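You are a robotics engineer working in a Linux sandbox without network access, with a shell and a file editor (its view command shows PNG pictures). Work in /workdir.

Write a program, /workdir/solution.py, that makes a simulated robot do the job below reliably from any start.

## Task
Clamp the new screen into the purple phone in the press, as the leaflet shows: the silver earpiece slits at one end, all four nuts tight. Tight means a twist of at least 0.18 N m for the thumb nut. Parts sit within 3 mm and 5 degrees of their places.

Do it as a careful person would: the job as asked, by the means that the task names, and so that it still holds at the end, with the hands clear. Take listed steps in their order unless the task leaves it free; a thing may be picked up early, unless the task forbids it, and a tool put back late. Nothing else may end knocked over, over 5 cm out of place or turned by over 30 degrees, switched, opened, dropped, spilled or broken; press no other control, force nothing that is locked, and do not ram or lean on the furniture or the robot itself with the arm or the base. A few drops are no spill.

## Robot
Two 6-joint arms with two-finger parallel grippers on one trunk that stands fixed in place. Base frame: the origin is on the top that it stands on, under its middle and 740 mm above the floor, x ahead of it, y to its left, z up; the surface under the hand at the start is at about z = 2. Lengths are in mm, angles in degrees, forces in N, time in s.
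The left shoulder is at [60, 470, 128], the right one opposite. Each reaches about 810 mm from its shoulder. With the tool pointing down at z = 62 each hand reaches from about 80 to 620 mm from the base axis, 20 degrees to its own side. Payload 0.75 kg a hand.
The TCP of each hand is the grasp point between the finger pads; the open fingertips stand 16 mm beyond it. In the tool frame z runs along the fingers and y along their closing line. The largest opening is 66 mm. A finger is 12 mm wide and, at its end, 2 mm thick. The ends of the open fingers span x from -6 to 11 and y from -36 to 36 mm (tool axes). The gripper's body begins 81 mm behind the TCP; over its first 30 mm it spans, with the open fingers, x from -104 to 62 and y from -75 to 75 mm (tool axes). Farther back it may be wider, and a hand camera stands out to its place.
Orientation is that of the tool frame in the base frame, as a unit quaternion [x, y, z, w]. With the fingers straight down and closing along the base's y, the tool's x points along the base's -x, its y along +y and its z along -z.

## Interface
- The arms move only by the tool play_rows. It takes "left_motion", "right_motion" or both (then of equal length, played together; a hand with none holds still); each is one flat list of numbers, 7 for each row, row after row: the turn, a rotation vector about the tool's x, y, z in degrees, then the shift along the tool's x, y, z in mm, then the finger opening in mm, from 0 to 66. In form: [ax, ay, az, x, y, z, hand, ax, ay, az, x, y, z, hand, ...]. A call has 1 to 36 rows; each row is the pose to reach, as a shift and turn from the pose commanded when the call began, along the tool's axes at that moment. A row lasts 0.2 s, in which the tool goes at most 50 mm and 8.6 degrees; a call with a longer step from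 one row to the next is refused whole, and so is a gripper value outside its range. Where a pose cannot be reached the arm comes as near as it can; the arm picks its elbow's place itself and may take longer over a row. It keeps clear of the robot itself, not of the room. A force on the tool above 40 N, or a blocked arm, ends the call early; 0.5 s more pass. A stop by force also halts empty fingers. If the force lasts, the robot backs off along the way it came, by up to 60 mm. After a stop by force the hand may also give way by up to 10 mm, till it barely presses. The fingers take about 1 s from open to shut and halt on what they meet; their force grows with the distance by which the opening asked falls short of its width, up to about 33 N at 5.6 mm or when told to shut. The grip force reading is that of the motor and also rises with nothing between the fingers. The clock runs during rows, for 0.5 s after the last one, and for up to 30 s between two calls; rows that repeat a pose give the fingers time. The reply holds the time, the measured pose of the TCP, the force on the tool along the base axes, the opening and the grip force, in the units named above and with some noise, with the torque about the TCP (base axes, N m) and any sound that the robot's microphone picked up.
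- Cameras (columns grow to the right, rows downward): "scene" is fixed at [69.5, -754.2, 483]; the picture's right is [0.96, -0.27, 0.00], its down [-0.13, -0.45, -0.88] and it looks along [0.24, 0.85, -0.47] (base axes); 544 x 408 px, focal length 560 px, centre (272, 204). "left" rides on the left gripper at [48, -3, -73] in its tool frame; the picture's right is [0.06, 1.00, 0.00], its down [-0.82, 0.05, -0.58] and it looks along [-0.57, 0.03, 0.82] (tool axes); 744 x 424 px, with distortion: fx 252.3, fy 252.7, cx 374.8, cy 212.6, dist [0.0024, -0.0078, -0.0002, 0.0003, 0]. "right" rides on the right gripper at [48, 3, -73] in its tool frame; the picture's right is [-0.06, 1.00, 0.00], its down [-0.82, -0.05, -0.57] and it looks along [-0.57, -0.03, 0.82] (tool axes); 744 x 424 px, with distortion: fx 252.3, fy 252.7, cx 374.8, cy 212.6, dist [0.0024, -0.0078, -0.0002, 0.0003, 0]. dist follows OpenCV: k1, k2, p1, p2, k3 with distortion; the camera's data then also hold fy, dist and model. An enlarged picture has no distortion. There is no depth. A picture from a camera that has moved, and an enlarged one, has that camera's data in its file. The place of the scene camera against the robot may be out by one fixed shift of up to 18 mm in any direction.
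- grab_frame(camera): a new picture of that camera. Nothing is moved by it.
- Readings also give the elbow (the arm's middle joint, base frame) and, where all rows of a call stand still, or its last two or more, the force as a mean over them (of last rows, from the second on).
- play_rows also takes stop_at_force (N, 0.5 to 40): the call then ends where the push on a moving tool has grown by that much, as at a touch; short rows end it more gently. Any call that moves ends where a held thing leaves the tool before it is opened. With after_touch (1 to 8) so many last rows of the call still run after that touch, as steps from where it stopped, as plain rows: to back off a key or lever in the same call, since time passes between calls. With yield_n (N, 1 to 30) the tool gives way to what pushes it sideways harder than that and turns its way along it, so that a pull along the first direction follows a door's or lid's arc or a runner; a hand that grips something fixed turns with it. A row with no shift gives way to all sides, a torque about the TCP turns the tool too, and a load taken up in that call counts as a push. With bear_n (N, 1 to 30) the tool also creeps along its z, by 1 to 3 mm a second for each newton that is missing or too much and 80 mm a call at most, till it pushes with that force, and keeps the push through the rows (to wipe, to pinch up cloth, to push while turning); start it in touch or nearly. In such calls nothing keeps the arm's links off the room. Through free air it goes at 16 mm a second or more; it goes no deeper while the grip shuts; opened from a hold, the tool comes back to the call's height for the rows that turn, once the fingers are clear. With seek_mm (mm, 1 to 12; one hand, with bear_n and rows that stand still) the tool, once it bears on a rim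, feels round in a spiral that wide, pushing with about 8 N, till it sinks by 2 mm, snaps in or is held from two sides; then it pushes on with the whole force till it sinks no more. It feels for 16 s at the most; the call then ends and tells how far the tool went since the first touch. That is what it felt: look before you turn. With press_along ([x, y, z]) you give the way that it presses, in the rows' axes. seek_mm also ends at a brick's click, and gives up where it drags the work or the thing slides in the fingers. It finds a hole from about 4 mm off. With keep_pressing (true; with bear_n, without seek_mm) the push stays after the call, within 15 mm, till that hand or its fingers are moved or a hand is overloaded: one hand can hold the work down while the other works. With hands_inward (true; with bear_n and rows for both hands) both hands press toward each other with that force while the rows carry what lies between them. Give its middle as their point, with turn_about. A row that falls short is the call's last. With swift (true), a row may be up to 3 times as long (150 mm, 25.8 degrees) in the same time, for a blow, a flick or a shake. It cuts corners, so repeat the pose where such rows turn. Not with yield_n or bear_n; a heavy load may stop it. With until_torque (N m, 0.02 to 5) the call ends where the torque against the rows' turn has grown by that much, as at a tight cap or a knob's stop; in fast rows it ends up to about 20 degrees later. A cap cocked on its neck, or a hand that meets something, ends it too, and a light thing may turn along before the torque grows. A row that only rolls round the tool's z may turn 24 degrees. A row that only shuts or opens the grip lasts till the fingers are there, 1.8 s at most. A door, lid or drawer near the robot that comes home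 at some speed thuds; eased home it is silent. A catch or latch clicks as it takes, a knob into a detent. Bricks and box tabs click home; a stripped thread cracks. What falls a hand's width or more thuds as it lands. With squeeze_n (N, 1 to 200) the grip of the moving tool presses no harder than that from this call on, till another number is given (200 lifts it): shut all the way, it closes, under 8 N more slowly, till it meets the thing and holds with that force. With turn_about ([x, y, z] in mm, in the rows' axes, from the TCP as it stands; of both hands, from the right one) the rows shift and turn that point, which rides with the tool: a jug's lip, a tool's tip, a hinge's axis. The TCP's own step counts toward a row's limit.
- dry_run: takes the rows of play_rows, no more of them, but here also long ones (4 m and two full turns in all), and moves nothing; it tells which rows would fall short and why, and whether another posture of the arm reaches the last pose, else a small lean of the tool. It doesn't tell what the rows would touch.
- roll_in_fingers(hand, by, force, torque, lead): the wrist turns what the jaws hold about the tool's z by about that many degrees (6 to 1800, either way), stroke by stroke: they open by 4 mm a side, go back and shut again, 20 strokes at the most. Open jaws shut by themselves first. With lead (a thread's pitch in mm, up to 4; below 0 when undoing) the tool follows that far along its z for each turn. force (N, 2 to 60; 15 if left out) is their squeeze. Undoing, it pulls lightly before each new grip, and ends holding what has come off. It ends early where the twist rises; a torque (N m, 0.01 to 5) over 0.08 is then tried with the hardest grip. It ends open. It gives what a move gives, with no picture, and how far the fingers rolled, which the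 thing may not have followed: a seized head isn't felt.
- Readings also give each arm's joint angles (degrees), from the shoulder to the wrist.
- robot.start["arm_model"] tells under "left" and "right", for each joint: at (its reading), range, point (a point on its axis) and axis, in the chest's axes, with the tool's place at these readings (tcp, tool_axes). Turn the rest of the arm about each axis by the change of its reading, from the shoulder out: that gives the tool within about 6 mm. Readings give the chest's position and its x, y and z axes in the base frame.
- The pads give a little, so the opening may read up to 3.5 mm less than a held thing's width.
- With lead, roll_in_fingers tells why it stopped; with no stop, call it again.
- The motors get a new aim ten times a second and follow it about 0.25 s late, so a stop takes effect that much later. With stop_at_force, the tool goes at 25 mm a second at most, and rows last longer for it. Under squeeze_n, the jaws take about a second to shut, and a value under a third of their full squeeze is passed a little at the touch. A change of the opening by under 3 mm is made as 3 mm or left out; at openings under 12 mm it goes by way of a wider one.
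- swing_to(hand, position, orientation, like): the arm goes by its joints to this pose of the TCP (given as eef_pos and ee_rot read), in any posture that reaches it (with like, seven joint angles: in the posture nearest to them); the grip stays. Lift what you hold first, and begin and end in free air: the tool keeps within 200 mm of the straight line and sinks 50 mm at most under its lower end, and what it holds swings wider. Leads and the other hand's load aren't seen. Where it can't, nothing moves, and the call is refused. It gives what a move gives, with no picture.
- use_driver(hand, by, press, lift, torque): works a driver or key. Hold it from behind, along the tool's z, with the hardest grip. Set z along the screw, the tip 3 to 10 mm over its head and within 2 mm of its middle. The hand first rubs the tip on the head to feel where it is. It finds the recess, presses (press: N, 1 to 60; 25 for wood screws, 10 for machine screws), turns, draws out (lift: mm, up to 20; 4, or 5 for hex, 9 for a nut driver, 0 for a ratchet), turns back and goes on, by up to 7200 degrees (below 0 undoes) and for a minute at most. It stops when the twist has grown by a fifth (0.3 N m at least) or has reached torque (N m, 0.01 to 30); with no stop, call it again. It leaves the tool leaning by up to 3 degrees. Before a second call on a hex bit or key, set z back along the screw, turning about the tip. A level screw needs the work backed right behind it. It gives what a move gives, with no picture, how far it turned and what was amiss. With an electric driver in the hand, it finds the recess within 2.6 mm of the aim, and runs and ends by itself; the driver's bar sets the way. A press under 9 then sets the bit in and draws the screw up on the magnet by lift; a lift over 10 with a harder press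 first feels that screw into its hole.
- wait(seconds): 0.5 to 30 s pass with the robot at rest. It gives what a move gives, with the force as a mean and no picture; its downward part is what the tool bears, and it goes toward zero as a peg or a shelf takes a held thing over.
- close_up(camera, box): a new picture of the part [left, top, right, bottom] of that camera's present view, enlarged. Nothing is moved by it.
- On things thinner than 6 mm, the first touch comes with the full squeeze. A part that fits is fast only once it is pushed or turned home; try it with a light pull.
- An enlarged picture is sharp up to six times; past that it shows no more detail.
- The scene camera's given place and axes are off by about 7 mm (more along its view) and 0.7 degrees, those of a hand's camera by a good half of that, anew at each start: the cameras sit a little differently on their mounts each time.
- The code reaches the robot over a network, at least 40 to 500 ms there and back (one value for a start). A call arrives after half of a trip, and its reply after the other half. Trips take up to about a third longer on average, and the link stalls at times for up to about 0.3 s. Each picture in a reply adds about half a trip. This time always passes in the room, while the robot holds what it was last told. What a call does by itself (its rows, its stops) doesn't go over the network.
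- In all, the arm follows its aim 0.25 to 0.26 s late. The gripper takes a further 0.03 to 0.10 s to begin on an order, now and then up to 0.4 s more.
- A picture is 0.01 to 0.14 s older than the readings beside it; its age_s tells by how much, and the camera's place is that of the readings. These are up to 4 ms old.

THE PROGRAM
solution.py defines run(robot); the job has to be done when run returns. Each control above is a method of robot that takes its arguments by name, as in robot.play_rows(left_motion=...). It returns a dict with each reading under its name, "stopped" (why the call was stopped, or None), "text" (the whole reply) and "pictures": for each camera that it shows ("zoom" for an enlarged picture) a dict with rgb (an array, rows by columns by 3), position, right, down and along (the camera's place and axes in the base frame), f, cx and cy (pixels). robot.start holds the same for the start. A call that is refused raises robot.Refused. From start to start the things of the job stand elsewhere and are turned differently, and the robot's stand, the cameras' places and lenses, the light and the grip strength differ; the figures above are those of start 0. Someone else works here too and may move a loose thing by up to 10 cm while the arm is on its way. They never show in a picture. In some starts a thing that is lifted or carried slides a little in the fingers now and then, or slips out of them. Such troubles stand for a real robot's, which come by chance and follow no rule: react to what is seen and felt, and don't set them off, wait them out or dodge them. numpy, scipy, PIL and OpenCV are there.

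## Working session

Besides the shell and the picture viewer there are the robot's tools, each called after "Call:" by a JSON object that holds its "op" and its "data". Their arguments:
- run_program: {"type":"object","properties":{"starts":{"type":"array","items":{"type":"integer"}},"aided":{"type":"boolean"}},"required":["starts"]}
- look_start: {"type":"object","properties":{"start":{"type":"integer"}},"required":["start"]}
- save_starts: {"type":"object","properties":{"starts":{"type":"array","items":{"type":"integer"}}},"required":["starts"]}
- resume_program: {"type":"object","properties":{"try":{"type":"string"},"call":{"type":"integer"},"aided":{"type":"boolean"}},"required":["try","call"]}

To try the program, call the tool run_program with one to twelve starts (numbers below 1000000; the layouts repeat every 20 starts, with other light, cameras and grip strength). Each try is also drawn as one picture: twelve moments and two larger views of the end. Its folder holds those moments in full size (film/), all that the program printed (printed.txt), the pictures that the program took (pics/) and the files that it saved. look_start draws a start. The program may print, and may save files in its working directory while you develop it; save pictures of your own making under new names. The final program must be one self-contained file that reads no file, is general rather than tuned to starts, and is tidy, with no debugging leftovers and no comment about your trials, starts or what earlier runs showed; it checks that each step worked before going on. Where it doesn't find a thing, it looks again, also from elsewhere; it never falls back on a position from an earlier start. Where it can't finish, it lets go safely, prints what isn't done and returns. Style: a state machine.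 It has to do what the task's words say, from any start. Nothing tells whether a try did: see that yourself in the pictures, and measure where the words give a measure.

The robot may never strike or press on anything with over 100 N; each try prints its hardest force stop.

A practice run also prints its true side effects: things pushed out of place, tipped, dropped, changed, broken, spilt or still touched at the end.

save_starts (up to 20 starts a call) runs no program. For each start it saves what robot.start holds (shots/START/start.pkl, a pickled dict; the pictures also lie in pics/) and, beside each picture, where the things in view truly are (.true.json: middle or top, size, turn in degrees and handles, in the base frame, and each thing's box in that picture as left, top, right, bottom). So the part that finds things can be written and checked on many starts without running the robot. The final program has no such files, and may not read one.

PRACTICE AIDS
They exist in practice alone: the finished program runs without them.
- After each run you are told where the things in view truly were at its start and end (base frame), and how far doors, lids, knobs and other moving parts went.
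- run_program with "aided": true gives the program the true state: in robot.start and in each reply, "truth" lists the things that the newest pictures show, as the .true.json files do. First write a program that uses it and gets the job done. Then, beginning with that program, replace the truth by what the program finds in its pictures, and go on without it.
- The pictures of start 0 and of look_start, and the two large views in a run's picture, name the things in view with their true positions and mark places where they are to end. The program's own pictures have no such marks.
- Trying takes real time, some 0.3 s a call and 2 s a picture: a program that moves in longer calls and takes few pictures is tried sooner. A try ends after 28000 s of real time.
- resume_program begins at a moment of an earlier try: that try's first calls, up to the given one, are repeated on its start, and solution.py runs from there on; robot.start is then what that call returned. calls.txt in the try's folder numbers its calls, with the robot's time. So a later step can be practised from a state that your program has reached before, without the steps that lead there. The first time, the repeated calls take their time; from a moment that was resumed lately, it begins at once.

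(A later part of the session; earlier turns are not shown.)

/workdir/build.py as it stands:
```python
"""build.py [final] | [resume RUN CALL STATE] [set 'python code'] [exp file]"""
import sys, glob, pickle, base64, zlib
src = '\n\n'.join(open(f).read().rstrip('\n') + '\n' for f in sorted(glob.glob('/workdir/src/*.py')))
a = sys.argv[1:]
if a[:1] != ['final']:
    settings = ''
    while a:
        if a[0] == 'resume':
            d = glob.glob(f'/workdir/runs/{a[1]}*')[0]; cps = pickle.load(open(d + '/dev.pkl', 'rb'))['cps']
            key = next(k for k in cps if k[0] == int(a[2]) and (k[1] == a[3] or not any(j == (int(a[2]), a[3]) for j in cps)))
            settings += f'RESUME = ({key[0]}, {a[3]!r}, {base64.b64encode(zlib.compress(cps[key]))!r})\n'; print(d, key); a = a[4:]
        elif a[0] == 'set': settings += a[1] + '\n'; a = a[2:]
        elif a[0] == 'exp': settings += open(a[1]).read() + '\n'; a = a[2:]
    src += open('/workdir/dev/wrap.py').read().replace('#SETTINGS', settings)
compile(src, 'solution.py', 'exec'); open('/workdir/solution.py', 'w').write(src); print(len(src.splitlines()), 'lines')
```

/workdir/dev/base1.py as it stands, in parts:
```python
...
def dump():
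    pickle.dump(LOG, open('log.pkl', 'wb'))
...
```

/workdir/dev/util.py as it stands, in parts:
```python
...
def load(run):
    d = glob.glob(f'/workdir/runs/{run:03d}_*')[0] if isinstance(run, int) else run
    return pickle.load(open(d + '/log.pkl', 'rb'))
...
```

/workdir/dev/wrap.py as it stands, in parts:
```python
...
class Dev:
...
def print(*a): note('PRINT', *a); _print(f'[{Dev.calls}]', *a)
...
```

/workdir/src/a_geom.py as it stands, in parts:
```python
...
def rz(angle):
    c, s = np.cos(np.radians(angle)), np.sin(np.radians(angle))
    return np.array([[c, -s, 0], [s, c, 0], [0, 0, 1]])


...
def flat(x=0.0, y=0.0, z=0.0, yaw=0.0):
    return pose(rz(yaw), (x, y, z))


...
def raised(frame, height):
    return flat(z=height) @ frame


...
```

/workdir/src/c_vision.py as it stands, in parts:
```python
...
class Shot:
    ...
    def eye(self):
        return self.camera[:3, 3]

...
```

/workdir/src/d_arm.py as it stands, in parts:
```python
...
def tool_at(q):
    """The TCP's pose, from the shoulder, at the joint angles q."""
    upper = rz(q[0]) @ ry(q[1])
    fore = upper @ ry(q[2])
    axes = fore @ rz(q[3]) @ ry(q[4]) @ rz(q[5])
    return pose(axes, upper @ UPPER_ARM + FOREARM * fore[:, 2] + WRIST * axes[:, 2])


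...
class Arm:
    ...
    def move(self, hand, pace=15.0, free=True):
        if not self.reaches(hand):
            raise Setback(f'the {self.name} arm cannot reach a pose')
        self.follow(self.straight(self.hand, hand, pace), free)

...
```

```bash
cd /workdir && python3 -c "
import pickle, numpy as np
for r in pickle.load(open('runs/011_start0/rec.pkl','rb')):
    a=np.radians(-r[4][0]); M=np.array([[np.cos(a),np.sin(a),0],[-np.sin(a),np.cos(a),0],[0,0,1]])
    print(r[0].ljust(9),'F rtz',str(np.round(M@r[1]*10).astype(int)).ljust(14),'T',str(np.round(M@r[2]*100).astype(int)).ljust(14), np.round(M@(np.array(r[3])-[60,470,0]),1), *[r[4][i] for i in (0,1,3,4,5,6)])
"
```

```text
wait      F rtz [-21   0  -9]  T [-1 -3  1]     [433.6 -11.  109.5] 58.7 15.2 92.9 3.3 68.5 -30.9
q0 +0.04  F rtz [-6 -2 -3]     T [0 1 0]        [433.7 -10.9 109.6] 58.7 15.2 92.9 3.3 68.5 -30.9
q0 +0.08  F rtz [-5  0 -3]     T [ 2 -1  2]     [433.7 -10.9 109.6] 58.7 15.2 92.9 3.3 68.5 -30.9
q0 +0.12  F rtz [-7 -3 -4]     T [-2 -3  1]     [433.7 -10.9 109.6] 58.7 15.2 92.9 3.3 68.5 -30.9
q0 +0.16  F rtz [-12  -3  -3]  T [2 1 1]        [433.7 -10.9 109.6] 58.7 15.2 92.9 3.3 68.5 -31.0
q0 +0.20  F rtz [-30  -5  -6]  T [ 2 -7  4]     [433.7 -10.8 109.7] 58.7 15.2 92.9 3.3 68.5 -31.0
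q0 +0.24  F rtz [-35  -9  -9]  T [ 0 -5  7]     [433.9 -10.8 109.7] 58.7 15.2 92.8 3.3 68.5 -31.0
q0 +0.20  F rtz [-31  -3  -6]  T [ 2 -5 -1]     [433.9 -10.7 109.8] 58.7 15.3 92.8 3.3 68.5 -31.0
q0 +0.16  F rtz [-16  -2  -7]  T [ 0 -1  6]     [434.  -10.6 109.9] 58.7 15.3 92.8 3.3 68.5 -31.0
q0 +0.12  F rtz [ 7  1 -2]     T [-1 -1  2]     [434.  -10.6 109.9] 58.7 15.3 92.8 3.3 68.5 -31.0
q0 +0.08  F rtz [12 -3  1]     T [-3  2  0]     [434.  -10.6 109.8] 58.7 15.3 92.8 3.3 68.5 -31.0
q0 +0.04  F rtz [11  0  2]     T [ 3 -2  3]     [434.  -10.6 109.8] 58.7 15.3 92.8 3.3 68.5 -31.0
q0 +0.00  F rtz [13  1  3]     T [ 0  2 -1]     [433.9 -10.7 109.8] 58.7 15.3 92.8 3.3 68.5 -31.0
q0 -0.04  F rtz [14  3  3]     T [-3  3 -5]     [433.9 -10.7 109.8] 58.7 15.3 92.8 3.3 68.5 -31.0
q0 -0.08  F rtz [13  2  2]     T [-3 -1 -4]     [433.9 -10.8 109.7] 58.7 15.2 92.8 3.3 68.5 -31.0
q0 -0.12  F rtz [10  2  2]     T [-1  4 -4]     [433.8 -10.8 109.7] 58.7 15.2 92.8 3.3 68.5 -31.0
q0 -0.16  F rtz [10  4  1]     T [-1  3 -3]     [433.8 -10.8 109.7] 58.7 15.2 92.8 3.3 68.5 -30.9
q0 -0.20  F rtz [19  5  5]     T [-1 11 -6]     [433.7 -10.9 109.6] 58.7 15.2 92.9 3.3 68.5 -30.9
q0 -0.24  F rtz [43  8 11]     T [-2 13 -7]     [433.8 -11.  109.6] 58.7 15.2 92.9 3.3 68.4 -30.9
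q0 -0.20  F rtz [43  8 11]     T [-2 10 -7]     [433.7 -10.3 109.5] 58.8 15.2 92.9 3.3 68.4 -30.9
q0 -0.16  F rtz [ 6  3 -5]     T [-3 -7 -5]     [433.5 -10.4 109.5] 58.8 15.2 92.9 3.3 68.4 -30.9
q0 -0.12  F rtz [ 9  5 -6]     T [-1 -5 -6]     [433.5 -10.4 109.5] 58.8 15.2 92.9 3.3 68.4 -30.9
q0 -0.08  F rtz [-12   3 -13]  T [-2 -8 -4]     [433.4 -10.4 109.5] 58.8 15.2 92.9 3.3 68.5 -30.9
q0 -0.04  F rtz [-11  -1  -8]  T [ 3 -8 -5]     [433.4 -10.4 109.6] 58.8 15.2 92.9 3.3 68.5 -30.9
q0 +0.00  F rtz [-10   0  -7]  T [ 1 -5  0]     [433.5 -10.5 109.7] 58.8 15.2 92.9 3.3 68.5 -30.9
q2 +0.05  F rtz [-1 -2  0]     T [-1  5 -3]     [433.5 -10.5 109.7] 58.8 15.2 92.9 3.3 68.5 -30.9
q2 +0.10  F rtz [27  0 10]     T [ 0 10  0]     [434.1 -10.5 109.7] 58.8 15.2 92.9 3.3 68.3 -30.9
q2 +0.15  F rtz [24  1  8]     T [0 9 1]        [433.9 -10.5 109.5] 58.8 15.2 92.9 3.3 68.3 -30.9
q2 +0.20  F rtz [23  2  8]     T [-3  5  0]     [433.8 -10.4 109.4] 58.8 15.2 92.9 3.3 68.3 -30.9
q2 +0.25  F rtz [22  0  8]     T [ 2 11 -1]     [433.7 -10.5 109.3] 58.8 15.2 93.0 3.3 68.3 -30.9
q2 +0.30  F rtz [18  0  8]     T [-2  5 -3]     [433.7 -10.5 109.2] 58.8 15.2 93.0 3.3 68.3 -30.9
q2 +0.25  F rtz [18  2  7]     T [3 7 0]        [433.6 -10.4 109.2] 58.8 15.2 93.0 3.3 68.3 -30.9
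q2 +0.20  F rtz [19  0  6]     T [-2  5  0]     [433.5 -10.5 109.1] 58.8 15.2 93.0 3.3 68.3 -30.9
q2 +0.15  F rtz [10 -3  0]     T [-1 -2  0]     [433.5 -10.5 109.1] 58.8 15.2 93.0 3.3 68.3 -30.9
q2 +0.10  F rtz [ 2 -3 -6]     T [-2 -9  4]     [433.2 -10.4 109.1] 58.8 15.2 93.0 3.3 68.4 -30.9
q2 +0.05  F rtz [ 2  2 -6]     T [ 2 -3  3]     [433.2 -10.4 109.1] 58.8 15.2 93.0 3.3 68.4 -30.9
q2 +0.00  F rtz [ 2  2 -6]     T [ 5 -4  0]     [433.2 -10.4 109.1] 58.8 15.2 93.0 3.3 68.4 -30.9
q2 -0.05  F rtz [ 3  2 -8]     T [-3 -7  0]     [433.2 -10.4 109.2] 58.8 15.2 93.0 3.3 68.4 -30.9
q2 -0.10  F rtz [-26   0 -11]  T [-2 -8 -3]     [432.9 -10.4 109.2] 58.8 15.2 93.0 3.3 68.5 -30.9
q2 -0.15  F rtz [20 -3 -4]     T [-2 -7  1]     [433.9 -10.4 109.4] 58.8 15.2 93.0 3.3 68.2 -30.9
q2 -0.20  F rtz [-21  -4 -13]  T [ 0 -8  0]     [433.8 -10.3 109.5] 58.8 15.2 93.0 3.3 68.3 -30.9
q2 -0.25  F rtz [-21   1 -15]  T [  0 -10   3]  [433.9 -10.4 109.7] 58.8 15.2 93.0 3.3 68.3 -30.9
q2 -0.30  F rtz [-22  -3 -13]  T [-1 -7  2]     [433.9 -10.4 109.8] 58.8 15.2 92.9 3.3 68.3 -30.9
q2 -0.25  F rtz [-20  -3 -16]  T [-1 -9  0]     [433.9 -10.3 109.9] 58.8 15.2 92.9 3.3 68.3 -30.9
q2 -0.20  F rtz [-11  -2  -6]  T [ 5 -2  4]     [434.  -10.3 110. ] 58.8 15.2 92.9 3.3 68.3 -30.9
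q2 -0.15  F rtz [-6 -3 -5]     T [0 9 1]        [434.1 -10.4 110. ] 58.8 15.2 92.9 3.3 68.3 -30.9
q2 -0.10  F rtz [26  0  2]     T [0 5 2]        [434.7 -10.4 110. ] 58.8 15.2 92.9 3.3 68.2 -30.9
q2 -0.05  F rtz [18  0  2]     T [-2  8  1]     [434.6 -10.4 110. ] 58.8 15.2 92.9 3.3 68.1 -30.9
q2 +0.00  F rtz [18 -1  1]     T [-1  5  3]     [434.6 -10.4 109.9] 58.8 15.2 92.9 3.3 68.1 -30.9
q4 +0.03  F rtz [19  3  4]     T [-1  4 -2]     [434.5 -10.4 109.9] 58.8 15.2 92.9 3.3 68.1 -30.9
q4 +0.06  F rtz [16  0  3]     T [1 4 3]        [434.5 -10.4 109.8] 58.8 15.2 92.9 3.3 68.1 -30.9
q4 +0.09  F rtz [15 -2  4]     T [1 4 0]        [434.5 -10.4 109.8] 58.8 15.2 92.9 3.3 68.1 -30.9
q4 +0.12  F rtz [25  1  9]     T [-2 10  4]     [434.3 -10.4 109.8] 58.8 15.2 93.0 3.3 68.1 -30.9
q4 +0.15  F rtz [21 -3  8]     T [ 5 10  1]     [434.3 -10.4 109.7] 58.8 15.1 93.0 3.3 68.1 -30.9
q4 +0.18  F rtz [58  3  9]     T [ 1 10  1]     [433.9 -10.4 108.8] 58.8 15.1 93.1 3.3 68.0 -30.9
q4 +0.15  F rtz [46 -1  8]     T [-1  3  1]     [433.7 -10.3 108.8] 58.8 15.1 93.2 3.3 68.0 -30.9
q4 +0.12  F rtz [39  0  0]     T [ 2  5 -4]     [433.7 -10.3 108.7] 58.8 15.1 93.2 3.3 68.0 -30.9
q4 +0.09  F rtz [19 -2 -3]     T [-2 -1  4]     [433.6 -10.3 108.7] 58.8 15.1 93.2 3.3 68.0 -30.9
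q4 +0.06  F rtz [14 -3 -3]     T [ 1 -1  4]     [433.4 -10.3 108.7] 58.8 15.1 93.2 3.3 68.0 -30.9
q4 +0.03  F rtz [18 -6  0]     T [0 1 0]        [433.4 -10.3 108.7] 58.8 15.1 93.2 3.3 68.0 -30.9
q4 +0.00  F rtz [13  3 -2]     T [ 3 -2 -2]     [433.4 -10.3 108.7] 58.8 15.1 93.2 3.3 68.0 -30.9
q4 -0.03  F rtz [12 -3 -3]     T [3 1 3]        [433.4 -10.3 108.8] 58.8 15.1 93.2 3.3 68.0 -30.9
q4 -0.06  F rtz [14  0  1]     T [5 2 3]        [433.4 -10.3 108.8] 58.8 15.1 93.2 3.3 68.0 -30.9
q4 -0.09  F rtz [-2  1 -5]     T [2 0 1]        [433.4 -10.3 108.8] 58.8 15.1 93.2 3.3 68.0 -30.9
q4 -0.12  F rtz [-3  2 -7]     T [ 0 -6 -2]     [433.4 -10.3 108.9] 58.8 15.1 93.2 3.3 68.0 -30.9
q4 -0.15  F rtz [-31  -3 -12]  T [-1 -7  0]     [433.4 -10.3 108.9] 58.8 15.1 93.2 3.3 68.0 -30.9
q4 -0.18  F rtz [-31  -1 -10]  T [ 0 -7 -1]     [433.4 -10.3 109.1] 58.8 15.1 93.2 3.3 68.0 -30.9
q4 -0.15  F rtz [-23  -1 -10]  T [ 0 -7  3]     [433.6 -10.3 109.2] 58.8 15.1 93.2 3.3 68.0 -30.9
q4 -0.12  F rtz [-9 -1 -7]     T [  3 -10   7]  [433.6 -10.3 109.2] 58.8 15.1 93.2 3.3 68.0 -30.9
q4 -0.09  F rtz [ 0 -2  3]     T [2 8 5]        [433.7 -11.  109.2] 58.7 15.1 93.2 3.3 68.0 -30.9
q4 -0.06  F rtz [23 -3  8]     T [-1 10 -1]     [433.7 -11.  109.2] 58.7 15.1 93.2 3.3 68.0 -30.9
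q4 -0.03  F rtz [23 -1  6]     T [1 9 2]        [433.7 -11.  109.2] 58.7 15.1 93.2 3.3 68.0 -30.9
q4 +0.00  F rtz [20 -1  6]     T [-3  7  0]     [433.6 -11.  109.1] 58.7 15.1 93.2 3.3 68.0 -30.9
q1 +0.06  F rtz [19 -1  4]     T [-4  6  0]     [433.6 -11.  109.1] 58.7 15.1 93.2 3.3 68.0 -30.9
q1 +0.12  F rtz [18  0  7]     T [ 0 11  3]     [433.6 -11.  109. ] 58.7 15.1 93.2 3.3 68.0 -30.9
q1 +0.18  F rtz [25  1 12]     T [0 9 0]        [434.2 -11.  109. ] 58.7 15.1 93.2 3.3 67.8 -30.9
q1 +0.24  F rtz [27 -1 10]     T [0 5 1]        [434.1 -11.  108.9] 58.7 15.1 93.3 3.3 67.8 -30.9
q1 +0.30  F rtz [-48   2  -7]  T [ 2 -6 -2]     [432.  -11.1 108.8] 58.7 15.1 93.3 3.3 68.3 -30.9
q1 +0.36  F rtz [-34   0   2]  T [ 2  7 -2]     [432.2 -11.  108.8] 58.7 15.1 93.2 3.3 68.3 -30.9
q1 +0.30  F rtz [-34  -3   6]  T [1 7 0]        [432.3 -11.1 108.8] 58.7 15.1 93.2 3.3 68.3 -30.9
q1 +0.24  F rtz [6 0 8]        T [-5  3 -3]     [433.  -11.2 108.8] 58.7 15.1 93.2 3.3 68.1 -30.9
q1 +0.18  F rtz [-22   1   3]  T [ 0  0 -2]     [433.  -11.2 108.7] 58.7 15.1 93.2 3.3 68.1 -30.9
q1 +0.12  F rtz [-26   1  -7]  T [ 0 -8 -2]     [432.8 -11.2 108.8] 58.7 15.1 93.2 3.3 68.2 -30.9
q1 +0.06  F rtz [-23   2  -6]  T [ 0 -5 -2]     [432.9 -10.5 108.8] 58.8 15.1 93.2 3.3 68.2 -30.9
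q1 +0.00  F rtz [-46   1 -13]  T [-5 -9 -1]     [432.2 -10.9 108.9] 58.7 15.1 93.2 3.3 68.4 -30.9
q1 -0.06  F rtz [-43   0 -12]  T [  1 -10   0]  [432.4 -11.  109. ] 58.7 15.1 93.1 3.3 68.4 -30.9
q1 -0.12  F rtz [20 -3 -4]     T [  2 -10   2]  [433.8 -11.  109.2] 58.7 15.1 93.1 3.3 68.0 -30.9
q1 -0.18  F rtz [-11   2 -14]  T [-5 -8 -1]     [433.4 -11.1 109.1] 58.7 15.1 93.1 3.3 68.2 -30.9
q1 -0.24  F rtz [-16  -1 -16]  T [-2 -3  0]     [432.9 -11.1 109.2] 58.7 15.1 93.1 3.3 68.4 -30.9
q1 -0.30  F rtz [ -9  -3 -18]  T [ 0 -4  3]     [433.  -11.2 109.4] 58.7 15.1 93.1 3.3 68.4 -30.9
q1 -0.36  F rtz [ 19   1 -13]  T [ 1 12 -3]     [433.4 -11.1 109.6] 58.7 15.1 93.0 3.3 68.3 -30.9
q1 -0.30  F rtz [47 -2  0]     T [ 2 11  1]     [433.8 -10.8 109.8] 58.7 15.1 93.0 3.3 68.1 -30.9
q1 -0.24  F rtz [14 -4 -6]     T [-1 -9  4]     [433.4 -10.9 109.8] 58.7 15.1 93.1 3.3 68.2 -30.9
q1 -0.18  F rtz [  1   2 -10]  T [ 1 -6  0]     [433.6 -10.8 109.9] 58.7 15.1 93.1 3.3 68.2 -30.9
q1 -0.12  F rtz [31 -1  4]     T [-2  8 -2]     [433.6 -10.8 109.9] 58.7 15.0 93.1 3.3 68.2 -30.9
q1 -0.06  F rtz [38 -3 10]     T [ 2 11  0]     [434.  -10.9 109.9] 58.7 15.0 93.1 3.3 68.0 -30.9
q1 +0.00  F rtz [34 -2  8]     T [-1 11  1]     [433.9 -10.8 109.8] 58.7 15.0 93.1 3.3 68.0 -30.9
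```

```bash
cd /workdir && python3 -c "
import pickle
s=pickle.load(open('shots/0/start.pkl','rb')); m=s['arm_model']
print(m.keys() if isinstance(m,dict) else m)
for k,v in m['left'].items(): print(k, v if not isinstance(v,list) else '\n   '.join(map(str,v)))
"; cat > exp/noise.py <<'EOF'
def EXPERIMENT(job):
    arm = job.arms[0]; rec = []; R = Dev.robot
    def log(tag):
        r = Dev.log[-1][3]; rec.append((tag, r.get('left_mean force', r['left_force']), r['left_wrist_torque'], r['left_eef_pos'], r['left_joint angles'], r['t']))
    def swing(aim):
        tool = flat(*arm.shoulder) @ tool_at(aim); s = -arm.side
        like = [s * aim[0], aim[1], 0, aim[2], s * aim[3], aim[4], s * aim[5]]
        R.swing_to(hand='left', position=tool[:3, 3].tolist(), orientation=Rotation.from_matrix(tool[:3, :3]).as_quat().tolist(), like=[float(x) for x in like])
    arm.move(raised(arm.hand, 30)); a = arm.aim.copy(); swing(a); R.wait(seconds=25); log('wait'); X = np.eye(6)
    for j, step in ((0, 0.08), (2, 0.1), (4, 0.06), (1, 0.12)):
        for k in [1, 2, 3, 2, 1, 0, -1, -2, -3, -2, -1, 0]:
            swing(a + k * step * X[j]); t = Dev.t; R.wait(seconds=0.6); log(f'q{j} {k * step:+.2f}')
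    pickle.dump(rec, open('rec.pkl', 'wb'))
EOF
python3 build.py resume 008_start0 89 align exp exp/noise.py
cat > dev/t_rec.py <<'EOF'
import pickle, numpy as np, sys
t=0
for r in pickle.load(open(sys.argv[1]+'/rec.pkl','rb')):
    a=np.radians(58.7*-1); M=np.array([[np.cos(a),np.sin(a),0],[-np.sin(a),np.cos(a),0],[0,0,1]])
    print(r[0].ljust(9),'F rtz',str(np.round(M@r[1]*10).astype(int)).ljust(14),'T',str(np.round(M@r[2]*100).astype(int)).ljust(14), np.round(M@(np.array(r[3])-[60,470,0]),1), *[r[4][i] for i in (0,1,3,4,5,6)], round(r[5]-t,1)); t=r[5]
EOF
```

```text
dict_keys(['left', 'right'])
at 42.18
   13.73
   0.0
   74.67
   0.03
   92.8
   41.91
range [-175.0, 175.0]
   [-104.0, 70.0]
   [0.0, 0.0]
   [2.0, 178.0]
   [-175.0, 175.0]
   [-105.0, 126.0]
   [-175.0, 175.0]
point [60.0, 470.0, -48.0]
   [60.0, 470.0, 0.0]
   [60.0, 470.0, 0.0]
   [155.6, 383.3, 277.3]
   [303.8, 249.1, 282.9]
   [377.9, 182.0, 285.7]
   [376.2, 183.4, 180.9]
axis [0.0, 0.0, -1.0]
   [0.6714, 0.7411, 0.0]
   [0.0, 0.0, 0.0]
   [0.6714, 0.7411, 0.0]
   [-0.7408, 0.6712, -0.0278]
   [0.6714, 0.7411, -0.0005]
   [0.016, -0.0138, 0.9998]
slides False
   False
   False
   False
   False
   False
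   False
tcp 374.8
   184.7
   86.0
tool_axes [-0.9999, 0.0038, 0.0153]
   [0.004, 0.9999, 0.0137]
   [-0.0152, 0.0138, -0.9998]
/workdir/runs/008_start0 (89, 'align')
1368 lines
```

Call:
{"op": "resume_program", "data": {"try": "008_start0", "call": 89}}

```text
start 0: the program ran to its end; ended at 287 s after 99 calls; force stops 0; side effects: sp stop3 is still touched; picture: runs/012_start0/film.png
truly, at the start (base frame, mm): corner stop middle [361.0, 214.0, 8.0], turned -88.0 degrees; corner stop middle [437.0, 104.0, 8.0], turned 122.0 degrees; corner stop middle [480.0, 288.0, 7.0], turned -128.0 degrees; corner stop middle [276.0, 224.0, 8.0], turned 40.0 degrees; base pad middle [365.0, 111.0, 12.0], turned -88.0 degrees; glued phone body middle [344.0, 328.0, 6.0], turned -96.0 degrees; new screen middle [369.0, -32.0, 10.0], turned -88.0 degrees; top pad middle [419.0, -248.0, 6.0], turned 160.0 degrees; pressure plate middle [175.0, -229.0, 20.0], turned -68.0 degrees; nylon spacer middle [444.0, 154.0, 7.0], turned 106.0 degrees; nylon spacer middle [221.0, 287.0, 7.0], turned -163.0 degrees; nylon spacer middle [244.0, -113.0, 7.0], turned -107.0 degrees; nylon spacer middle [321.0, -198.0, 7.0], turned -167.0 degrees; thumb nut middle [457.0, 49.0, 9.0], turned -97.0 degrees; thumb nut middle [460.0, -8.0, 9.0], turned -85.0 degrees; thumb nut middle [448.0, -65.0, 9.0], turned -121.0 degrees
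truly, at the end (base frame, mm): corner stop middle [361.0, 214.0, 8.0], turned -88.0 degrees; corner stop middle [437.0, 104.0, 8.0], turned 122.0 degrees; corner stop middle [480.0, 288.0, 7.0], turned -128.0 degrees; corner stop middle [281.0, 94.0, 91.0], turned 0.0 degrees; base pad middle [365.0, 111.0, 12.0], turned -88.0 degrees; glued phone body middle [344.0, 328.0, 6.0], turned -96.0 degrees; new screen middle [369.0, -32.0, 10.0], turned -88.0 degrees; top pad middle [419.0, -248.0, 6.0], turned 160.0 degrees; pressure plate middle [175.0, -229.0, 20.0], turned -68.0 degrees; nylon spacer middle [444.0, 154.0, 7.0], turned 106.0 degrees; nylon spacer middle [221.0, 287.0, 7.0], turned -163.0 degrees; nylon spacer middle [244.0, -113.0, 7.0], turned -107.0 degrees; nylon spacer middle [321.0, -198.0, 7.0], turned -167.0 degrees; thumb nut middle [457.0, 49.0, 9.0], turned -97.0 degrees; thumb nut middle [460.0, -8.0, 9.0], turned -85.0 degrees; thumb nut middle [448.0, -65.0, 9.0], turned -121.0 degrees
calls 188 sim 287 real 195 cpu 1
```

```bash
cd /workdir && python3 dev/t_rec.py runs/012_start0
```

```text
wait      F rtz [-13   0  -6]  T [ 1  0 -3]     [433.6 -11.1 109.4] 58.7 15.2 92.9 3.3 68.4 -30.9 191.8
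q0 +0.08  F rtz [-1 -1 -3]     T [-2  1 -2]     [433.7 -11.  109.4] 58.7 15.2 92.9 3.3 68.4 -30.9 2.0
q0 +0.16  F rtz [-10  -3  -7]  T [-2 -7  2]     [433.6 -11.  109.5] 58.7 15.2 92.9 3.3 68.4 -30.9 2.0
q0 +0.24  F rtz [21 -3  7]     T [6 7 3]        [433.7 -10.9 109.5] 58.7 15.2 92.9 3.3 68.4 -31.0 2.0
q0 +0.16  F rtz [-11  -3 -12]  T [-1 -8  3]     [433.6 -10.8 109.5] 58.7 15.2 92.9 3.3 68.4 -31.0 2.0
q0 +0.08  F rtz [-7 -3 -9]     T [-1 -8  3]     [433.7 -10.8 109.6] 58.7 15.2 92.9 3.3 68.4 -31.0 2.0
q0 +0.00  F rtz [1 3 2]        T [-3  7 -1]     [433.8 -10.8 109.6] 58.7 15.2 92.9 3.3 68.4 -31.0 1.9
q0 -0.08  F rtz [0 3 2]        T [-1  1 -1]     [433.8 -10.8 109.6] 58.7 15.2 92.9 3.3 68.4 -31.0 2.0
q0 -0.16  F rtz [20  1  6]     T [ 1  9 -7]     [433.7 -10.9 109.6] 58.7 15.2 92.9 3.3 68.4 -31.0 2.0
q0 -0.24  F rtz [-5  2 -1]     T [-1  4 -8]     [433.8 -11.1 109.6] 58.7 15.2 92.9 3.3 68.4 -30.9 2.0
q0 -0.16  F rtz [-3  4 -2]     T [-2  0 -6]     [433.8 -11.2 109.6] 58.8 15.2 92.9 3.3 68.4 -30.9 2.0
q0 -0.08  F rtz [-6  2 -3]     T [ 1  4 -5]     [433.8 -11.2 109.6] 58.8 15.2 92.9 3.3 68.4 -30.9 2.0
q0 +0.00  F rtz [ 1  2 -1]     T [ 0  9 -2]     [433.8 -11.2 109.6] 58.8 15.2 92.9 3.3 68.4 -30.9 2.0
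q2 +0.10  F rtz [19  4  4]     T [-3  2  1]     [433.7 -11.2 109.5] 58.8 15.2 92.9 3.3 68.4 -30.9 2.0
q2 +0.20  F rtz [46 -2  8]     T [2 1 0]        [434.  -11.2 109.1] 58.8 15.2 93.0 3.3 68.2 -30.9 2.0
q2 +0.30  F rtz [48 -1 12]     T [ 0  8 -1]     [433.5 -11.  108.3] 58.8 15.2 93.2 3.3 68.0 -30.9 2.0
q2 +0.20  F rtz [18  3 -5]     T [ 0 -7  3]     [433.  -11.  108.2] 58.8 15.2 93.2 3.3 68.1 -30.9 2.0
q2 +0.10  F rtz [ 4 -1 -6]     T [  1 -10   1]  [433.  -11.  108.2] 58.8 15.2 93.2 3.3 68.1 -30.9 2.0
q2 +0.00  F rtz [-43   2 -19]  T [  1 -11  -2]  [432.1 -11.1 108.7] 58.8 15.2 93.2 3.3 68.4 -30.9 2.0
q2 -0.10  F rtz [-37  -2 -16]  T [ 1 -9 -3]     [432.3 -11.1 109. ] 58.8 15.2 93.1 3.3 68.4 -30.9 2.0
q2 -0.20  F rtz [ 4  2 -4]     T [4 9 1]        [433.7 -11.2 109. ] 58.8 15.2 93.1 3.3 68.0 -30.9 2.0
q2 -0.30  F rtz [-12   1 -19]  T [ 0 -8  2]     [433.7 -11.2 109.2] 58.7 15.1 93.1 3.3 68.1 -30.9 1.9
q2 -0.20  F rtz [ 0 -1 -6]     T [ 1  4 -1]     [433.9 -11.1 109.4] 58.7 15.1 93.1 3.3 68.1 -30.9 2.0
q2 -0.10  F rtz [-12   1  -9]  T [ 0 -7 -1]     [434.  -11.  109.5] 58.8 15.1 93.0 3.3 68.1 -30.9 2.0
q2 +0.00  F rtz [15  0 -2]     T [-1 -2 -1]     [434.  -11.  109.5] 58.7 15.1 93.0 3.3 68.1 -30.9 2.0
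q4 +0.06  F rtz [16  1 -2]     T [ 2 -2 -1]     [433.8 -11.  109.6] 58.7 15.1 93.0 3.3 68.1 -30.9 2.0
q4 +0.12  F rtz [15 -2  0]     T [-1 -2  4]     [433.8 -11.  109.6] 58.7 15.1 93.1 3.3 68.1 -30.9 2.0
q4 +0.18  F rtz [21 -1  5]     T [ 1  8 -1]     [433.9 -10.9 109.5] 58.7 15.1 93.1 3.3 68.1 -30.9 2.0
q4 +0.12  F rtz [21 -1  6]     T [ 1  9 -1]     [433.7 -10.9 109.4] 58.7 15.1 93.1 3.3 68.1 -30.9 2.0
q4 +0.06  F rtz [20  0  5]     T [1 7 3]        [433.7 -10.9 109.4] 58.7 15.1 93.1 3.3 68.1 -30.9 2.0
q4 +0.00  F rtz [19  1  4]     T [-2  8  3]     [433.7 -10.9 109.3] 58.7 15.1 93.1 3.3 68.1 -30.9 2.0
q4 -0.06  F rtz [14  1 -1]     T [1 8 3]        [433.7 -10.9 109.3] 58.7 15.1 93.2 3.3 68.1 -30.9 2.0
q4 -0.12  F rtz [-8  2 -9]     T [ 4 -6 -3]     [433.7 -10.9 109.3] 58.7 15.1 93.1 3.3 68.1 -30.9 2.0
q4 -0.18  F rtz [-7  5 -8]     T [ 1 -6  0]     [433.6 -11.  109.4] 58.7 15.1 93.1 3.3 68.1 -30.9 2.0
q4 -0.12  F rtz [-8  2 -5]     T [-1 -8 -4]     [433.7 -11.  109.5] 58.8 15.1 93.1 3.3 68.1 -30.9 2.0
q4 -0.06  F rtz [-6  4 -4]     T [ 3 -2 -1]     [433.7 -11.  109.6] 58.8 15.1 93.1 3.3 68.1 -30.9 1.9
q4 +0.00  F rtz [-4  2 -4]     T [ 2 -4  1]     [433.8 -11.1 109.6] 58.8 15.1 93.1 3.3 68.1 -30.9 2.0
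q1 +0.12  F rtz [19 -3  5]     T [ 0 11 -2]     [433.7 -11.  109.6] 58.8 15.1 93.1 3.3 68.1 -30.9 2.0
q1 +0.24  F rtz [26  0 10]     T [-3  7  1]     [434.2 -11.  109.4] 58.8 15.1 93.2 3.3 67.9 -30.9 2.0
q1 +0.36  F rtz [-49   0   0]  T [-5 -2  0]     [432.6 -11.1 109.2] 58.8 15.1 93.1 3.3 68.3 -30.9 2.0
q1 +0.24  F rtz [-22  -1   2]  T [ 3 10  2]     [432.8 -11.2 109.2] 58.8 15.1 93.1 3.3 68.3 -30.9 2.0
q1 +0.12  F rtz [-38   0  -9]  T [ 0 -5  4]     [432.9 -11.1 109.3] 58.8 15.1 93.1 3.3 68.3 -30.9 2.0
q1 +0.00  F rtz [-33   1 -12]  T [ 3 -7  3]     [432.6 -11.1 109.5] 58.8 15.1 93.0 3.3 68.5 -30.9 2.0
q1 -0.12  F rtz [-31  -2 -11]  T [ -1 -10   3]  [432.6 -11.1 109.6] 58.7 15.1 93.0 3.3 68.5 -30.9 2.0
q1 -0.24  F rtz [47  0  3]     T [2 7 0]        [434.5 -11.1 109.8] 58.7 15.1 93.0 3.3 68.0 -30.9 2.0
q1 -0.36  F rtz [23 -3 -9]     T [ 2 -8  3]     [434.2 -11.1 109.9] 58.7 15.1 93.0 3.3 68.0 -30.9 2.0
q1 -0.24  F rtz [37 -3 -2]     T [8 9 4]        [434.2 -11.2 109.9] 58.7 15.1 93.1 3.3 68.0 -30.9 2.0
q1 -0.12  F rtz [ 7 -1 -4]     T [ 5 -5  6]     [433.5 -10.9 109.7] 58.7 15.1 93.1 3.3 68.1 -30.9 1.9
q1 +0.00  F rtz [26 -1  8]     T [1 9 1]        [433.7 -10.9 109.7] 58.7 15.1 93.1 3.3 68.0 -30.9 2.0
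```

```bash
cd /workdir && cat > exp/noise.py <<'EOF'
def EXPERIMENT(job):
    arm = job.arms[0]; rec = []; R = Dev.robot
    def log(tag):
        r = Dev.log[-1][3]; rec.append((tag, r.get('left_mean force', r['left_force']), r['left_wrist_torque'], r['left_eef_pos'], r['left_joint angles'], r['t']))
    arm.move(raised(arm.hand, 30)); R.wait(seconds=25); log('wait'); a = arm.aim.copy(); T = tool_at(a)
    rad, tan = T[:3, :3].T @ rz(a[0])[:, 0], T[:3, :3].T @ rz(a[0])[:, 1]
    def row(turn, shift): R.play_rows(left_motion=[*map(float, turn), *map(float, shift), 0.0] * 4)
    x = 0
    for s in [1] * 8 + [-1] * 16 + [1] * 8:
        x += s * 0.1; row(np.zeros(3), s * 0.1 * rad); log(f'r {x:+.2f}')
    for s in [1] * 14 + [-1] * 24 + [1] * 10:
        x += s * 0.08; row(s * 0.08 * tan, np.zeros(3)); log(f'p {x:+.2f}')
    pickle.dump(rec, open('rec.pkl', 'wb'))
EOF
python3 build.py resume 008_start0 89 align exp exp/noise.py
```

```text
/workdir/runs/008_start0 (89, 'align')
1368 lines
```

Call:
{"op": "resume_program", "data": {"try": "008_start0", "call": 89}}

```text
start 0: the program ran to its end; ended at 303 s after 82 calls; force stops 0; side effects: sp stop3 is still touched; picture: runs/013_start0/film.png
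truly, at the start (base frame, mm): corner stop middle [361.0, 214.0, 8.0], turned -88.0 degrees; corner stop middle [437.0, 104.0, 8.0], turned 122.0 degrees; corner stop middle [480.0, 288.0, 7.0], turned -128.0 degrees; corner stop middle [276.0, 224.0, 8.0], turned 40.0 degrees; base pad middle [365.0, 111.0, 12.0], turned -88.0 degrees; glued phone body middle [344.0, 328.0, 6.0], turned -96.0 degrees; new screen middle [369.0, -32.0, 10.0], turned -88.0 degrees; top pad middle [419.0, -248.0, 6.0], turned 160.0 degrees; pressure plate middle [175.0, -229.0, 20.0], turned -68.0 degrees; nylon spacer middle [444.0, 154.0, 7.0], turned 106.0 degrees; nylon spacer middle [221.0, 287.0, 7.0], turned -163.0 degrees; nylon spacer middle [244.0, -113.0, 7.0], turned -107.0 degrees; nylon spacer middle [321.0, -198.0, 7.0], turned -167.0 degrees; thumb nut middle [457.0, 49.0, 9.0], turned -97.0 degrees; thumb nut middle [460.0, -8.0, 9.0], turned -85.0 degrees; thumb nut middle [448.0, -65.0, 9.0], turned -121.0 degrees
truly, at the end (base frame, mm): corner stop middle [361.0, 214.0, 8.0], turned -88.0 degrees; corner stop middle [437.0, 104.0, 8.0], turned 122.0 degrees; corner stop middle [480.0, 288.0, 7.0], turned -128.0 degrees; corner stop middle [281.0, 95.0, 88.0], turned 0.0 degrees; base pad middle [365.0, 111.0, 12.0], turned -88.0 degrees; glued phone body middle [344.0, 328.0, 6.0], turned -96.0 degrees; new screen middle [369.0, -32.0, 10.0], turned -88.0 degrees; top pad middle [419.0, -248.0, 6.0], turned 160.0 degrees; pressure plate middle [175.0, -229.0, 20.0], turned -68.0 degrees; nylon spacer middle [444.0, 154.0, 7.0], turned 106.0 degrees; nylon spacer middle [221.0, 287.0, 7.0], turned -163.0 degrees; nylon spacer middle [244.0, -113.0, 7.0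], turned -107.0 degrees; nylon spacer middle [321.0, -198.0, 7.0], turned -167.0 degrees; thumb nut middle [457.0, 49.0, 9.0], turned -97.0 degrees; thumb nut middle [460.0, -8.0, 9.0], turned -85.0 degrees; thumb nut middle [448.0, -65.0, 9.0], turned -121.0 degrees
calls 171 sim 303 real 209 cpu 1
```

```bash
cd /workdir && python3 dev/t_rec.py runs/013_start0 | sed 's/  */ /g'
```

```text
wait F rtz [-21 0 -9] T [-1 -3 1] [433.6 -11. 109.5] 58.7 15.2 92.9 3.3 68.5 -30.9 191.0
r +0.10 F rtz [-4 0 0] T [ 0 5 -2] [433.6 -11. 109.6] 58.7 15.2 92.9 3.3 68.5 -30.9 1.4
r +0.20 F rtz [-3 2 0] T [2 3 0] [433.6 -11. 109.6] 58.7 15.2 92.9 3.3 68.5 -30.9 1.4
r +0.30 F rtz [-5 -1 -1] T [-2 1 -1] [433.7 -11. 109.6] 58.7 15.2 92.9 3.3 68.5 -30.9 1.4
r +0.40 F rtz [-3 2 -2] T [-4 1 -5] [433.7 -11. 109.6] 58.7 15.2 92.9 3.3 68.5 -30.9 1.4
r +0.50 F rtz [-27 0 -8] T [-2 -3 2] [433.7 -11. 109.6] 58.7 15.2 92.9 3.3 68.5 -30.9 1.4
r +0.60 F rtz [-31 0 -6] T [ 0 -4 -4] [433.8 -11. 109.7] 58.7 15.2 92.8 3.3 68.5 -30.9 1.4
r +0.70 F rtz [-28 1 -12] T [-3 -5 0] [434. -11. 109.7] 58.7 15.3 92.8 3.3 68.5 -30.9 1.4
r +0.80 F rtz [-13 2 -6] T [0 0 0] [434. -11. 109.8] 58.7 15.3 92.8 3.3 68.5 -30.9 1.4
r +0.70 F rtz [-12 3 -6] T [-1 -5 -1] [434.1 -11. 109.8] 58.7 15.3 92.8 3.3 68.5 -30.9 1.4
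r +0.60 F rtz [-8 -1 -3] T [-4 -2 -3] [434.1 -11. 109.8] 58.8 15.3 92.8 3.3 68.5 -30.9 1.4
r +0.50 F rtz [-8 2 -2] T [ 3 -5 0] [434.1 -11. 109.8] 58.8 15.3 92.8 3.3 68.5 -30.9 1.4
r +0.40 F rtz [-11 -1 -2] T [ 1 -3 1] [434.1 -11.1 109.8] 58.8 15.3 92.8 3.3 68.5 -30.9 1.4
r +0.30 F rtz [-8 1 -2] T [-2 -2 -3] [434.1 -11.1 109.9] 58.8 15.3 92.8 3.3 68.5 -30.9 1.4
r +0.20 F rtz [-7 0 -2] T [-2 -6 -2] [434.1 -11.1 109.9] 58.8 15.3 92.8 3.3 68.5 -30.9 1.4
r +0.10 F rtz [ 6 -1 1] T [0 1 0] [434.1 -11.1 109.9] 58.8 15.3 92.8 3.3 68.5 -30.9 1.4
r +0.00 F rtz [8 0 0] T [0 0 1] [434.1 -11.1 109.8] 58.8 15.3 92.8 3.3 68.5 -30.9 1.4
r -0.10 F rtz [9 1 1] T [-1 6 -1] [434. -11.1 109.8] 58.8 15.3 92.8 3.3 68.5 -30.9 1.4
r -0.20 F rtz [34 -1 8] T [-2 10 4] [434. -11.1 109.8] 58.8 15.3 92.8 3.3 68.5 -30.9 1.4
r -0.30 F rtz [35 0 9] T [-1 8 3] [433.8 -11. 109.7] 58.8 15.3 92.8 3.3 68.5 -30.9 1.4
r -0.40 F rtz [28 -4 6] T [-3 7 3] [433.7 -10.9 109.6] 58.7 15.3 92.9 3.3 68.5 -30.9 1.4
r -0.50 F rtz [27 -4 7] T [3 5 3] [433.6 -11. 109.5] 58.7 15.2 92.9 3.3 68.5 -30.9 1.4
r -0.60 F rtz [12 -3 -8] T [-1 -7 -3] [433.6 -11. 109.6] 58.7 15.2 92.9 3.3 68.5 -30.9 1.4
r -0.70 F rtz [10 -1 -7] T [ 2 -10 1] [433.6 -11. 109.6] 58.7 15.2 92.9 3.3 68.5 -30.9 1.4
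r -0.80 F rtz [ 9 -2 -4] T [ 2 -6 3] [433.5 -10.9 109.6] 58.7 15.2 92.9 3.3 68.5 -30.9 1.4
r -0.70 F rtz [20 -5 4] T [-1 9 0] [433.5 -10.9 109.6] 58.7 15.2 92.9 3.3 68.5 -30.9 1.4
r -0.60 F rtz [19 2 8] T [1 7 0] [433.5 -10.9 109.5] 58.7 15.2 92.9 3.3 68.5 -30.9 1.4
r -0.50 F rtz [16 0 5] T [-3 9 -2] [433.4 -10.9 109.5] 58.7 15.2 92.9 3.3 68.5 -30.9 1.4
r -0.40 F rtz [-3 2 1] T [-2 2 3] [433.4 -10.9 109.5] 58.7 15.2 92.9 3.3 68.5 -30.9 1.4
r -0.30 F rtz [-2 -4 -1] T [4 0 2] [433.4 -10.9 109.5] 58.7 15.2 92.9 3.3 68.5 -30.9 1.4
r -0.20 F rtz [-29 -1 -11] T [ 0 -6 2] [433.2 -10.8 109.5] 58.7 15.2 92.9 3.3 68.6 -30.9 1.4
r -0.10 F rtz [1 0 1] T [ 0 7 -2] [433.4 -10.9 109.6] 58.7 15.2 92.9 3.3 68.5 -30.9 1.4
r -0.00 F rtz [4 1 3] T [-2 10 -1] [433.4 -10.9 109.6] 58.7 15.2 92.9 3.3 68.5 -30.9 1.4
p +0.08 F rtz [10 0 -3] T [-1 -5 2] [433.4 -10.9 109.6] 58.7 15.2 92.9 3.3 68.5 -30.9 1.4
p +0.16 F rtz [12 0 -4] T [-5 -4 0] [433.4 -10.8 109.6] 58.7 15.2 92.9 3.3 68.5 -30.9 1.4
p +0.24 F rtz [14 -1 -3] T [-1 0 1] [433.4 -10.8 109.6] 58.7 15.2 92.9 3.3 68.5 -30.9 1.4
p +0.32 F rtz [10 -2 -3] T [-2 0 0] [433.4 -10.8 109.7] 58.7 15.2 92.9 3.3 68.5 -30.9 1.4
p +0.40 F rtz [11 1 -1] T [ 0 -1 -2] [433.4 -10.8 109.7] 58.7 15.2 92.9 3.3 68.5 -30.9 1.4
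p +0.48 F rtz [ 9 3 -4] T [ 1 -4 0] [433.3 -10.8 109.7] 58.7 15.2 92.9 3.3 68.5 -30.9 1.4
p +0.56 F rtz [12 0 -2] T [-2 -3 -1] [433.2 -10.8 109.7] 58.7 15.2 92.9 3.3 68.5 -30.9 1.4
p +0.64 F rtz [ -8 2 -10] T [ 0 -8 0] [433.3 -10.9 109.8] 58.7 15.2 92.9 3.3 68.5 -30.9 1.4
p +0.72 F rtz [-54 0 -4] T [ 0 11 -5] [432. -11.1 111.3] 58.7 15.2 92.6 3.3 69.4 -30.9 1.4
p +0.80 F rtz [-37 -1 -3] T [-1 5 -2] [432.2 -11. 111.4] 58.7 15.2 92.5 3.3 69.4 -30.9 1.4
p +0.88 F rtz [-37 2 -2] T [ 1 5 -5] [432.3 -11.1 111.4] 58.7 15.2 92.5 3.3 69.3 -30.9 1.4
p +0.96 F rtz [-28 -2 0] T [5 3 4] [432.5 -11.1 111.4] 58.7 15.2 92.5 3.3 69.3 -30.9 1.4
p +1.04 F rtz [-25 -2 2] T [6 4 0] [432.5 -11. 111.5] 58.7 15.2 92.5 3.3 69.3 -30.9 1.4
p +1.12 F rtz [-54 1 -9] T [ 0 7 -1] [432.1 -10.8 110.5] 58.7 15.5 92.2 3.3 69.8 -30.9 1.4
p +1.04 F rtz [-31 0 -2] T [-1 12 0] [432.3 -10.8 110.5] 58.7 15.5 92.2 3.3 69.8 -30.9 1.4
p +0.96 F rtz [-25 -1 -2] T [-1 9 2] [432.4 -10.8 110.6] 58.7 15.5 92.2 3.3 69.8 -30.9 1.4
p +0.88 F rtz [-30 3 -2] T [ 0 5 -3] [432.5 -10.8 110.6] 58.7 15.5 92.2 3.3 69.8 -30.9 1.4
p +0.80 F rtz [-29 1 2] T [0 4 0] [432.5 -10.8 110.6] 58.7 15.5 92.2 3.3 69.8 -30.9 1.4
p +0.72 F rtz [6 2 6] T [ 2 8 -5] [434.5 -10.5 110.8] 58.7 15.5 92.2 3.1 69.2 -30.9 1.4
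p +0.64 F rtz [5 3 8] T [ 1 10 0] [434.6 -10.5 110.7] 58.7 15.5 92.2 3.1 69.2 -30.9 1.4
p +0.56 F rtz [ 2 -1 7] T [ 8 9 -3] [434.6 -10.5 110.7] 58.7 15.5 92.2 3.1 69.2 -30.9 1.4
p +0.48 F rtz [-1 0 3] T [ 5 11 -3] [434.6 -10.5 110.6] 58.7 15.5 92.2 3.1 69.2 -30.9 1.4
p +0.40 F rtz [40 1 15] T [-3 9 -2] [435.2 -10.4 110.5] 58.7 15.5 92.2 3.1 68.9 -30.9 1.4
p +0.32 F rtz [46 2 11] T [-4 12 -2] [435. -10.4 110.3] 58.7 15.5 92.2 3.1 68.9 -30.9 1.4
p +0.24 F rtz [56 -1 10] T [ 0 9 -1] [435. -10.5 109.7] 58.7 15.5 92.4 3.1 68.7 -30.9 1.4
p +0.16 F rtz [53 1 9] T [ 1 5 -2] [435.1 -10.5 109.6] 58.7 15.5 92.4 3.1 68.6 -30.9 1.4
p +0.08 F rtz [41 1 5] T [ 1 7 -1] [435. -10.5 109.5] 58.8 15.5 92.4 3.1 68.6 -30.9 1.4
p -0.00 F rtz [35 0 10] T [-3 8 -1] [434.8 -10.5 109.4] 58.8 15.5 92.5 3.1 68.6 -30.9 1.4
p -0.08 F rtz [74 0 4] T [ 8 11 4] [434.4 -11.3 107.8] 58.8 15.5 92.9 3.4 68.2 -30.9 1.4
p -0.16 F rtz [72 -3 4] T [ 3 11 -1] [434.3 -11.4 107.7] 58.8 15.5 92.9 3.4 68.2 -30.9 1.4
p -0.24 F rtz [68 -3 4] T [7 9 0] [434.4 -11.3 107.5] 58.8 15.4 93.0 3.4 68.1 -30.9 1.4
p -0.32 F rtz [ 33 -2 -11] T [ 5 -9 6] [434.2 -11.3 107.5] 58.7 15.4 93.0 3.4 68.1 -30.9 1.4
p -0.40 F rtz [81 -3 0] T [2 8 0] [435. -11.4 106.8] 58.7 15.4 93.2 3.4 67.6 -30.9 1.4
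p -0.48 F rtz [74 -1 -2] T [ 3 11 -1] [434.9 -11.3 106.8] 58.7 15.4 93.2 3.4 67.6 -30.9 1.4
p -0.56 F rtz [72 -6 4] T [1 8 7] [435. -11.2 106.8] 58.7 15.3 93.2 3.4 67.5 -31.0 1.4
p -0.64 F rtz [66 -5 -1] T [1 9 6] [434.8 -11.2 106.8] 58.7 15.3 93.3 3.4 67.5 -31.0 1.4
p -0.72 F rtz [64 -4 1] T [2 6 7] [434.8 -11.2 106.9] 58.7 15.3 93.3 3.4 67.5 -31.0 1.4
p -0.80 F rtz [75 -2 3] T [ 1 11 2] [434.2 -11.3 106. ] 58.7 15.3 93.5 3.4 67.3 -31.0 1.4
p -0.72 F rtz [74 0 3] T [ 3 10 1] [434. -11.2 106. ] 58.7 15.3 93.6 3.4 67.3 -31.0 1.4
p -0.64 F rtz [69 0 -1] T [1 7 1] [433.9 -11.3 106. ] 58.7 15.2 93.6 3.4 67.3 -31.0 1.5
p -0.56 F rtz [ 26 0 -15] T [ 3 -12 5] [433.7 -11.2 106.1] 58.7 15.2 93.6 3.4 67.3 -31.0 1.3
p -0.48 F rtz [ 26 1 -15] T [ 3 -7 5] [433.7 -11.2 106.3] 58.7 15.2 93.6 3.4 67.3 -31.0 1.4
p -0.40 F rtz [ 24 -3 -17] T [ 1 -8 2] [433.7 -11.2 106.4] 58.7 15.2 93.6 3.4 67.3 -31.0 1.5
p -0.32 F rtz [ 24 -2 -13] T [ 4 -6 6] [433.7 -11. 106.5] 58.7 15.2 93.6 3.4 67.3 -31.0 1.3
p -0.24 F rtz [ -1 -3 -16] T [ 1 -9 -1] [432.8 -11.1 106.6] 58.7 15.1 93.6 3.4 67.7 -31.0 1.5
p -0.16 F rtz [ -4 -1 -16] T [-1 -5 0] [432.9 -11.1 106.8] 58.7 15.1 93.6 3.4 67.7 -31.0 1.3
p -0.08 F rtz [ 3 2 -15] T [-3 -9 -2] [433. -11. 107.] 58.7 15.1 93.6 3.4 67.7 -31.0 1.4
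p +0.00 F rtz [ 5 1 -17] T [-1 -4 -1] [432.9 -11.1 107.1] 58.7 15.1 93.5 3.4 67.7 -31.0 1.5
```

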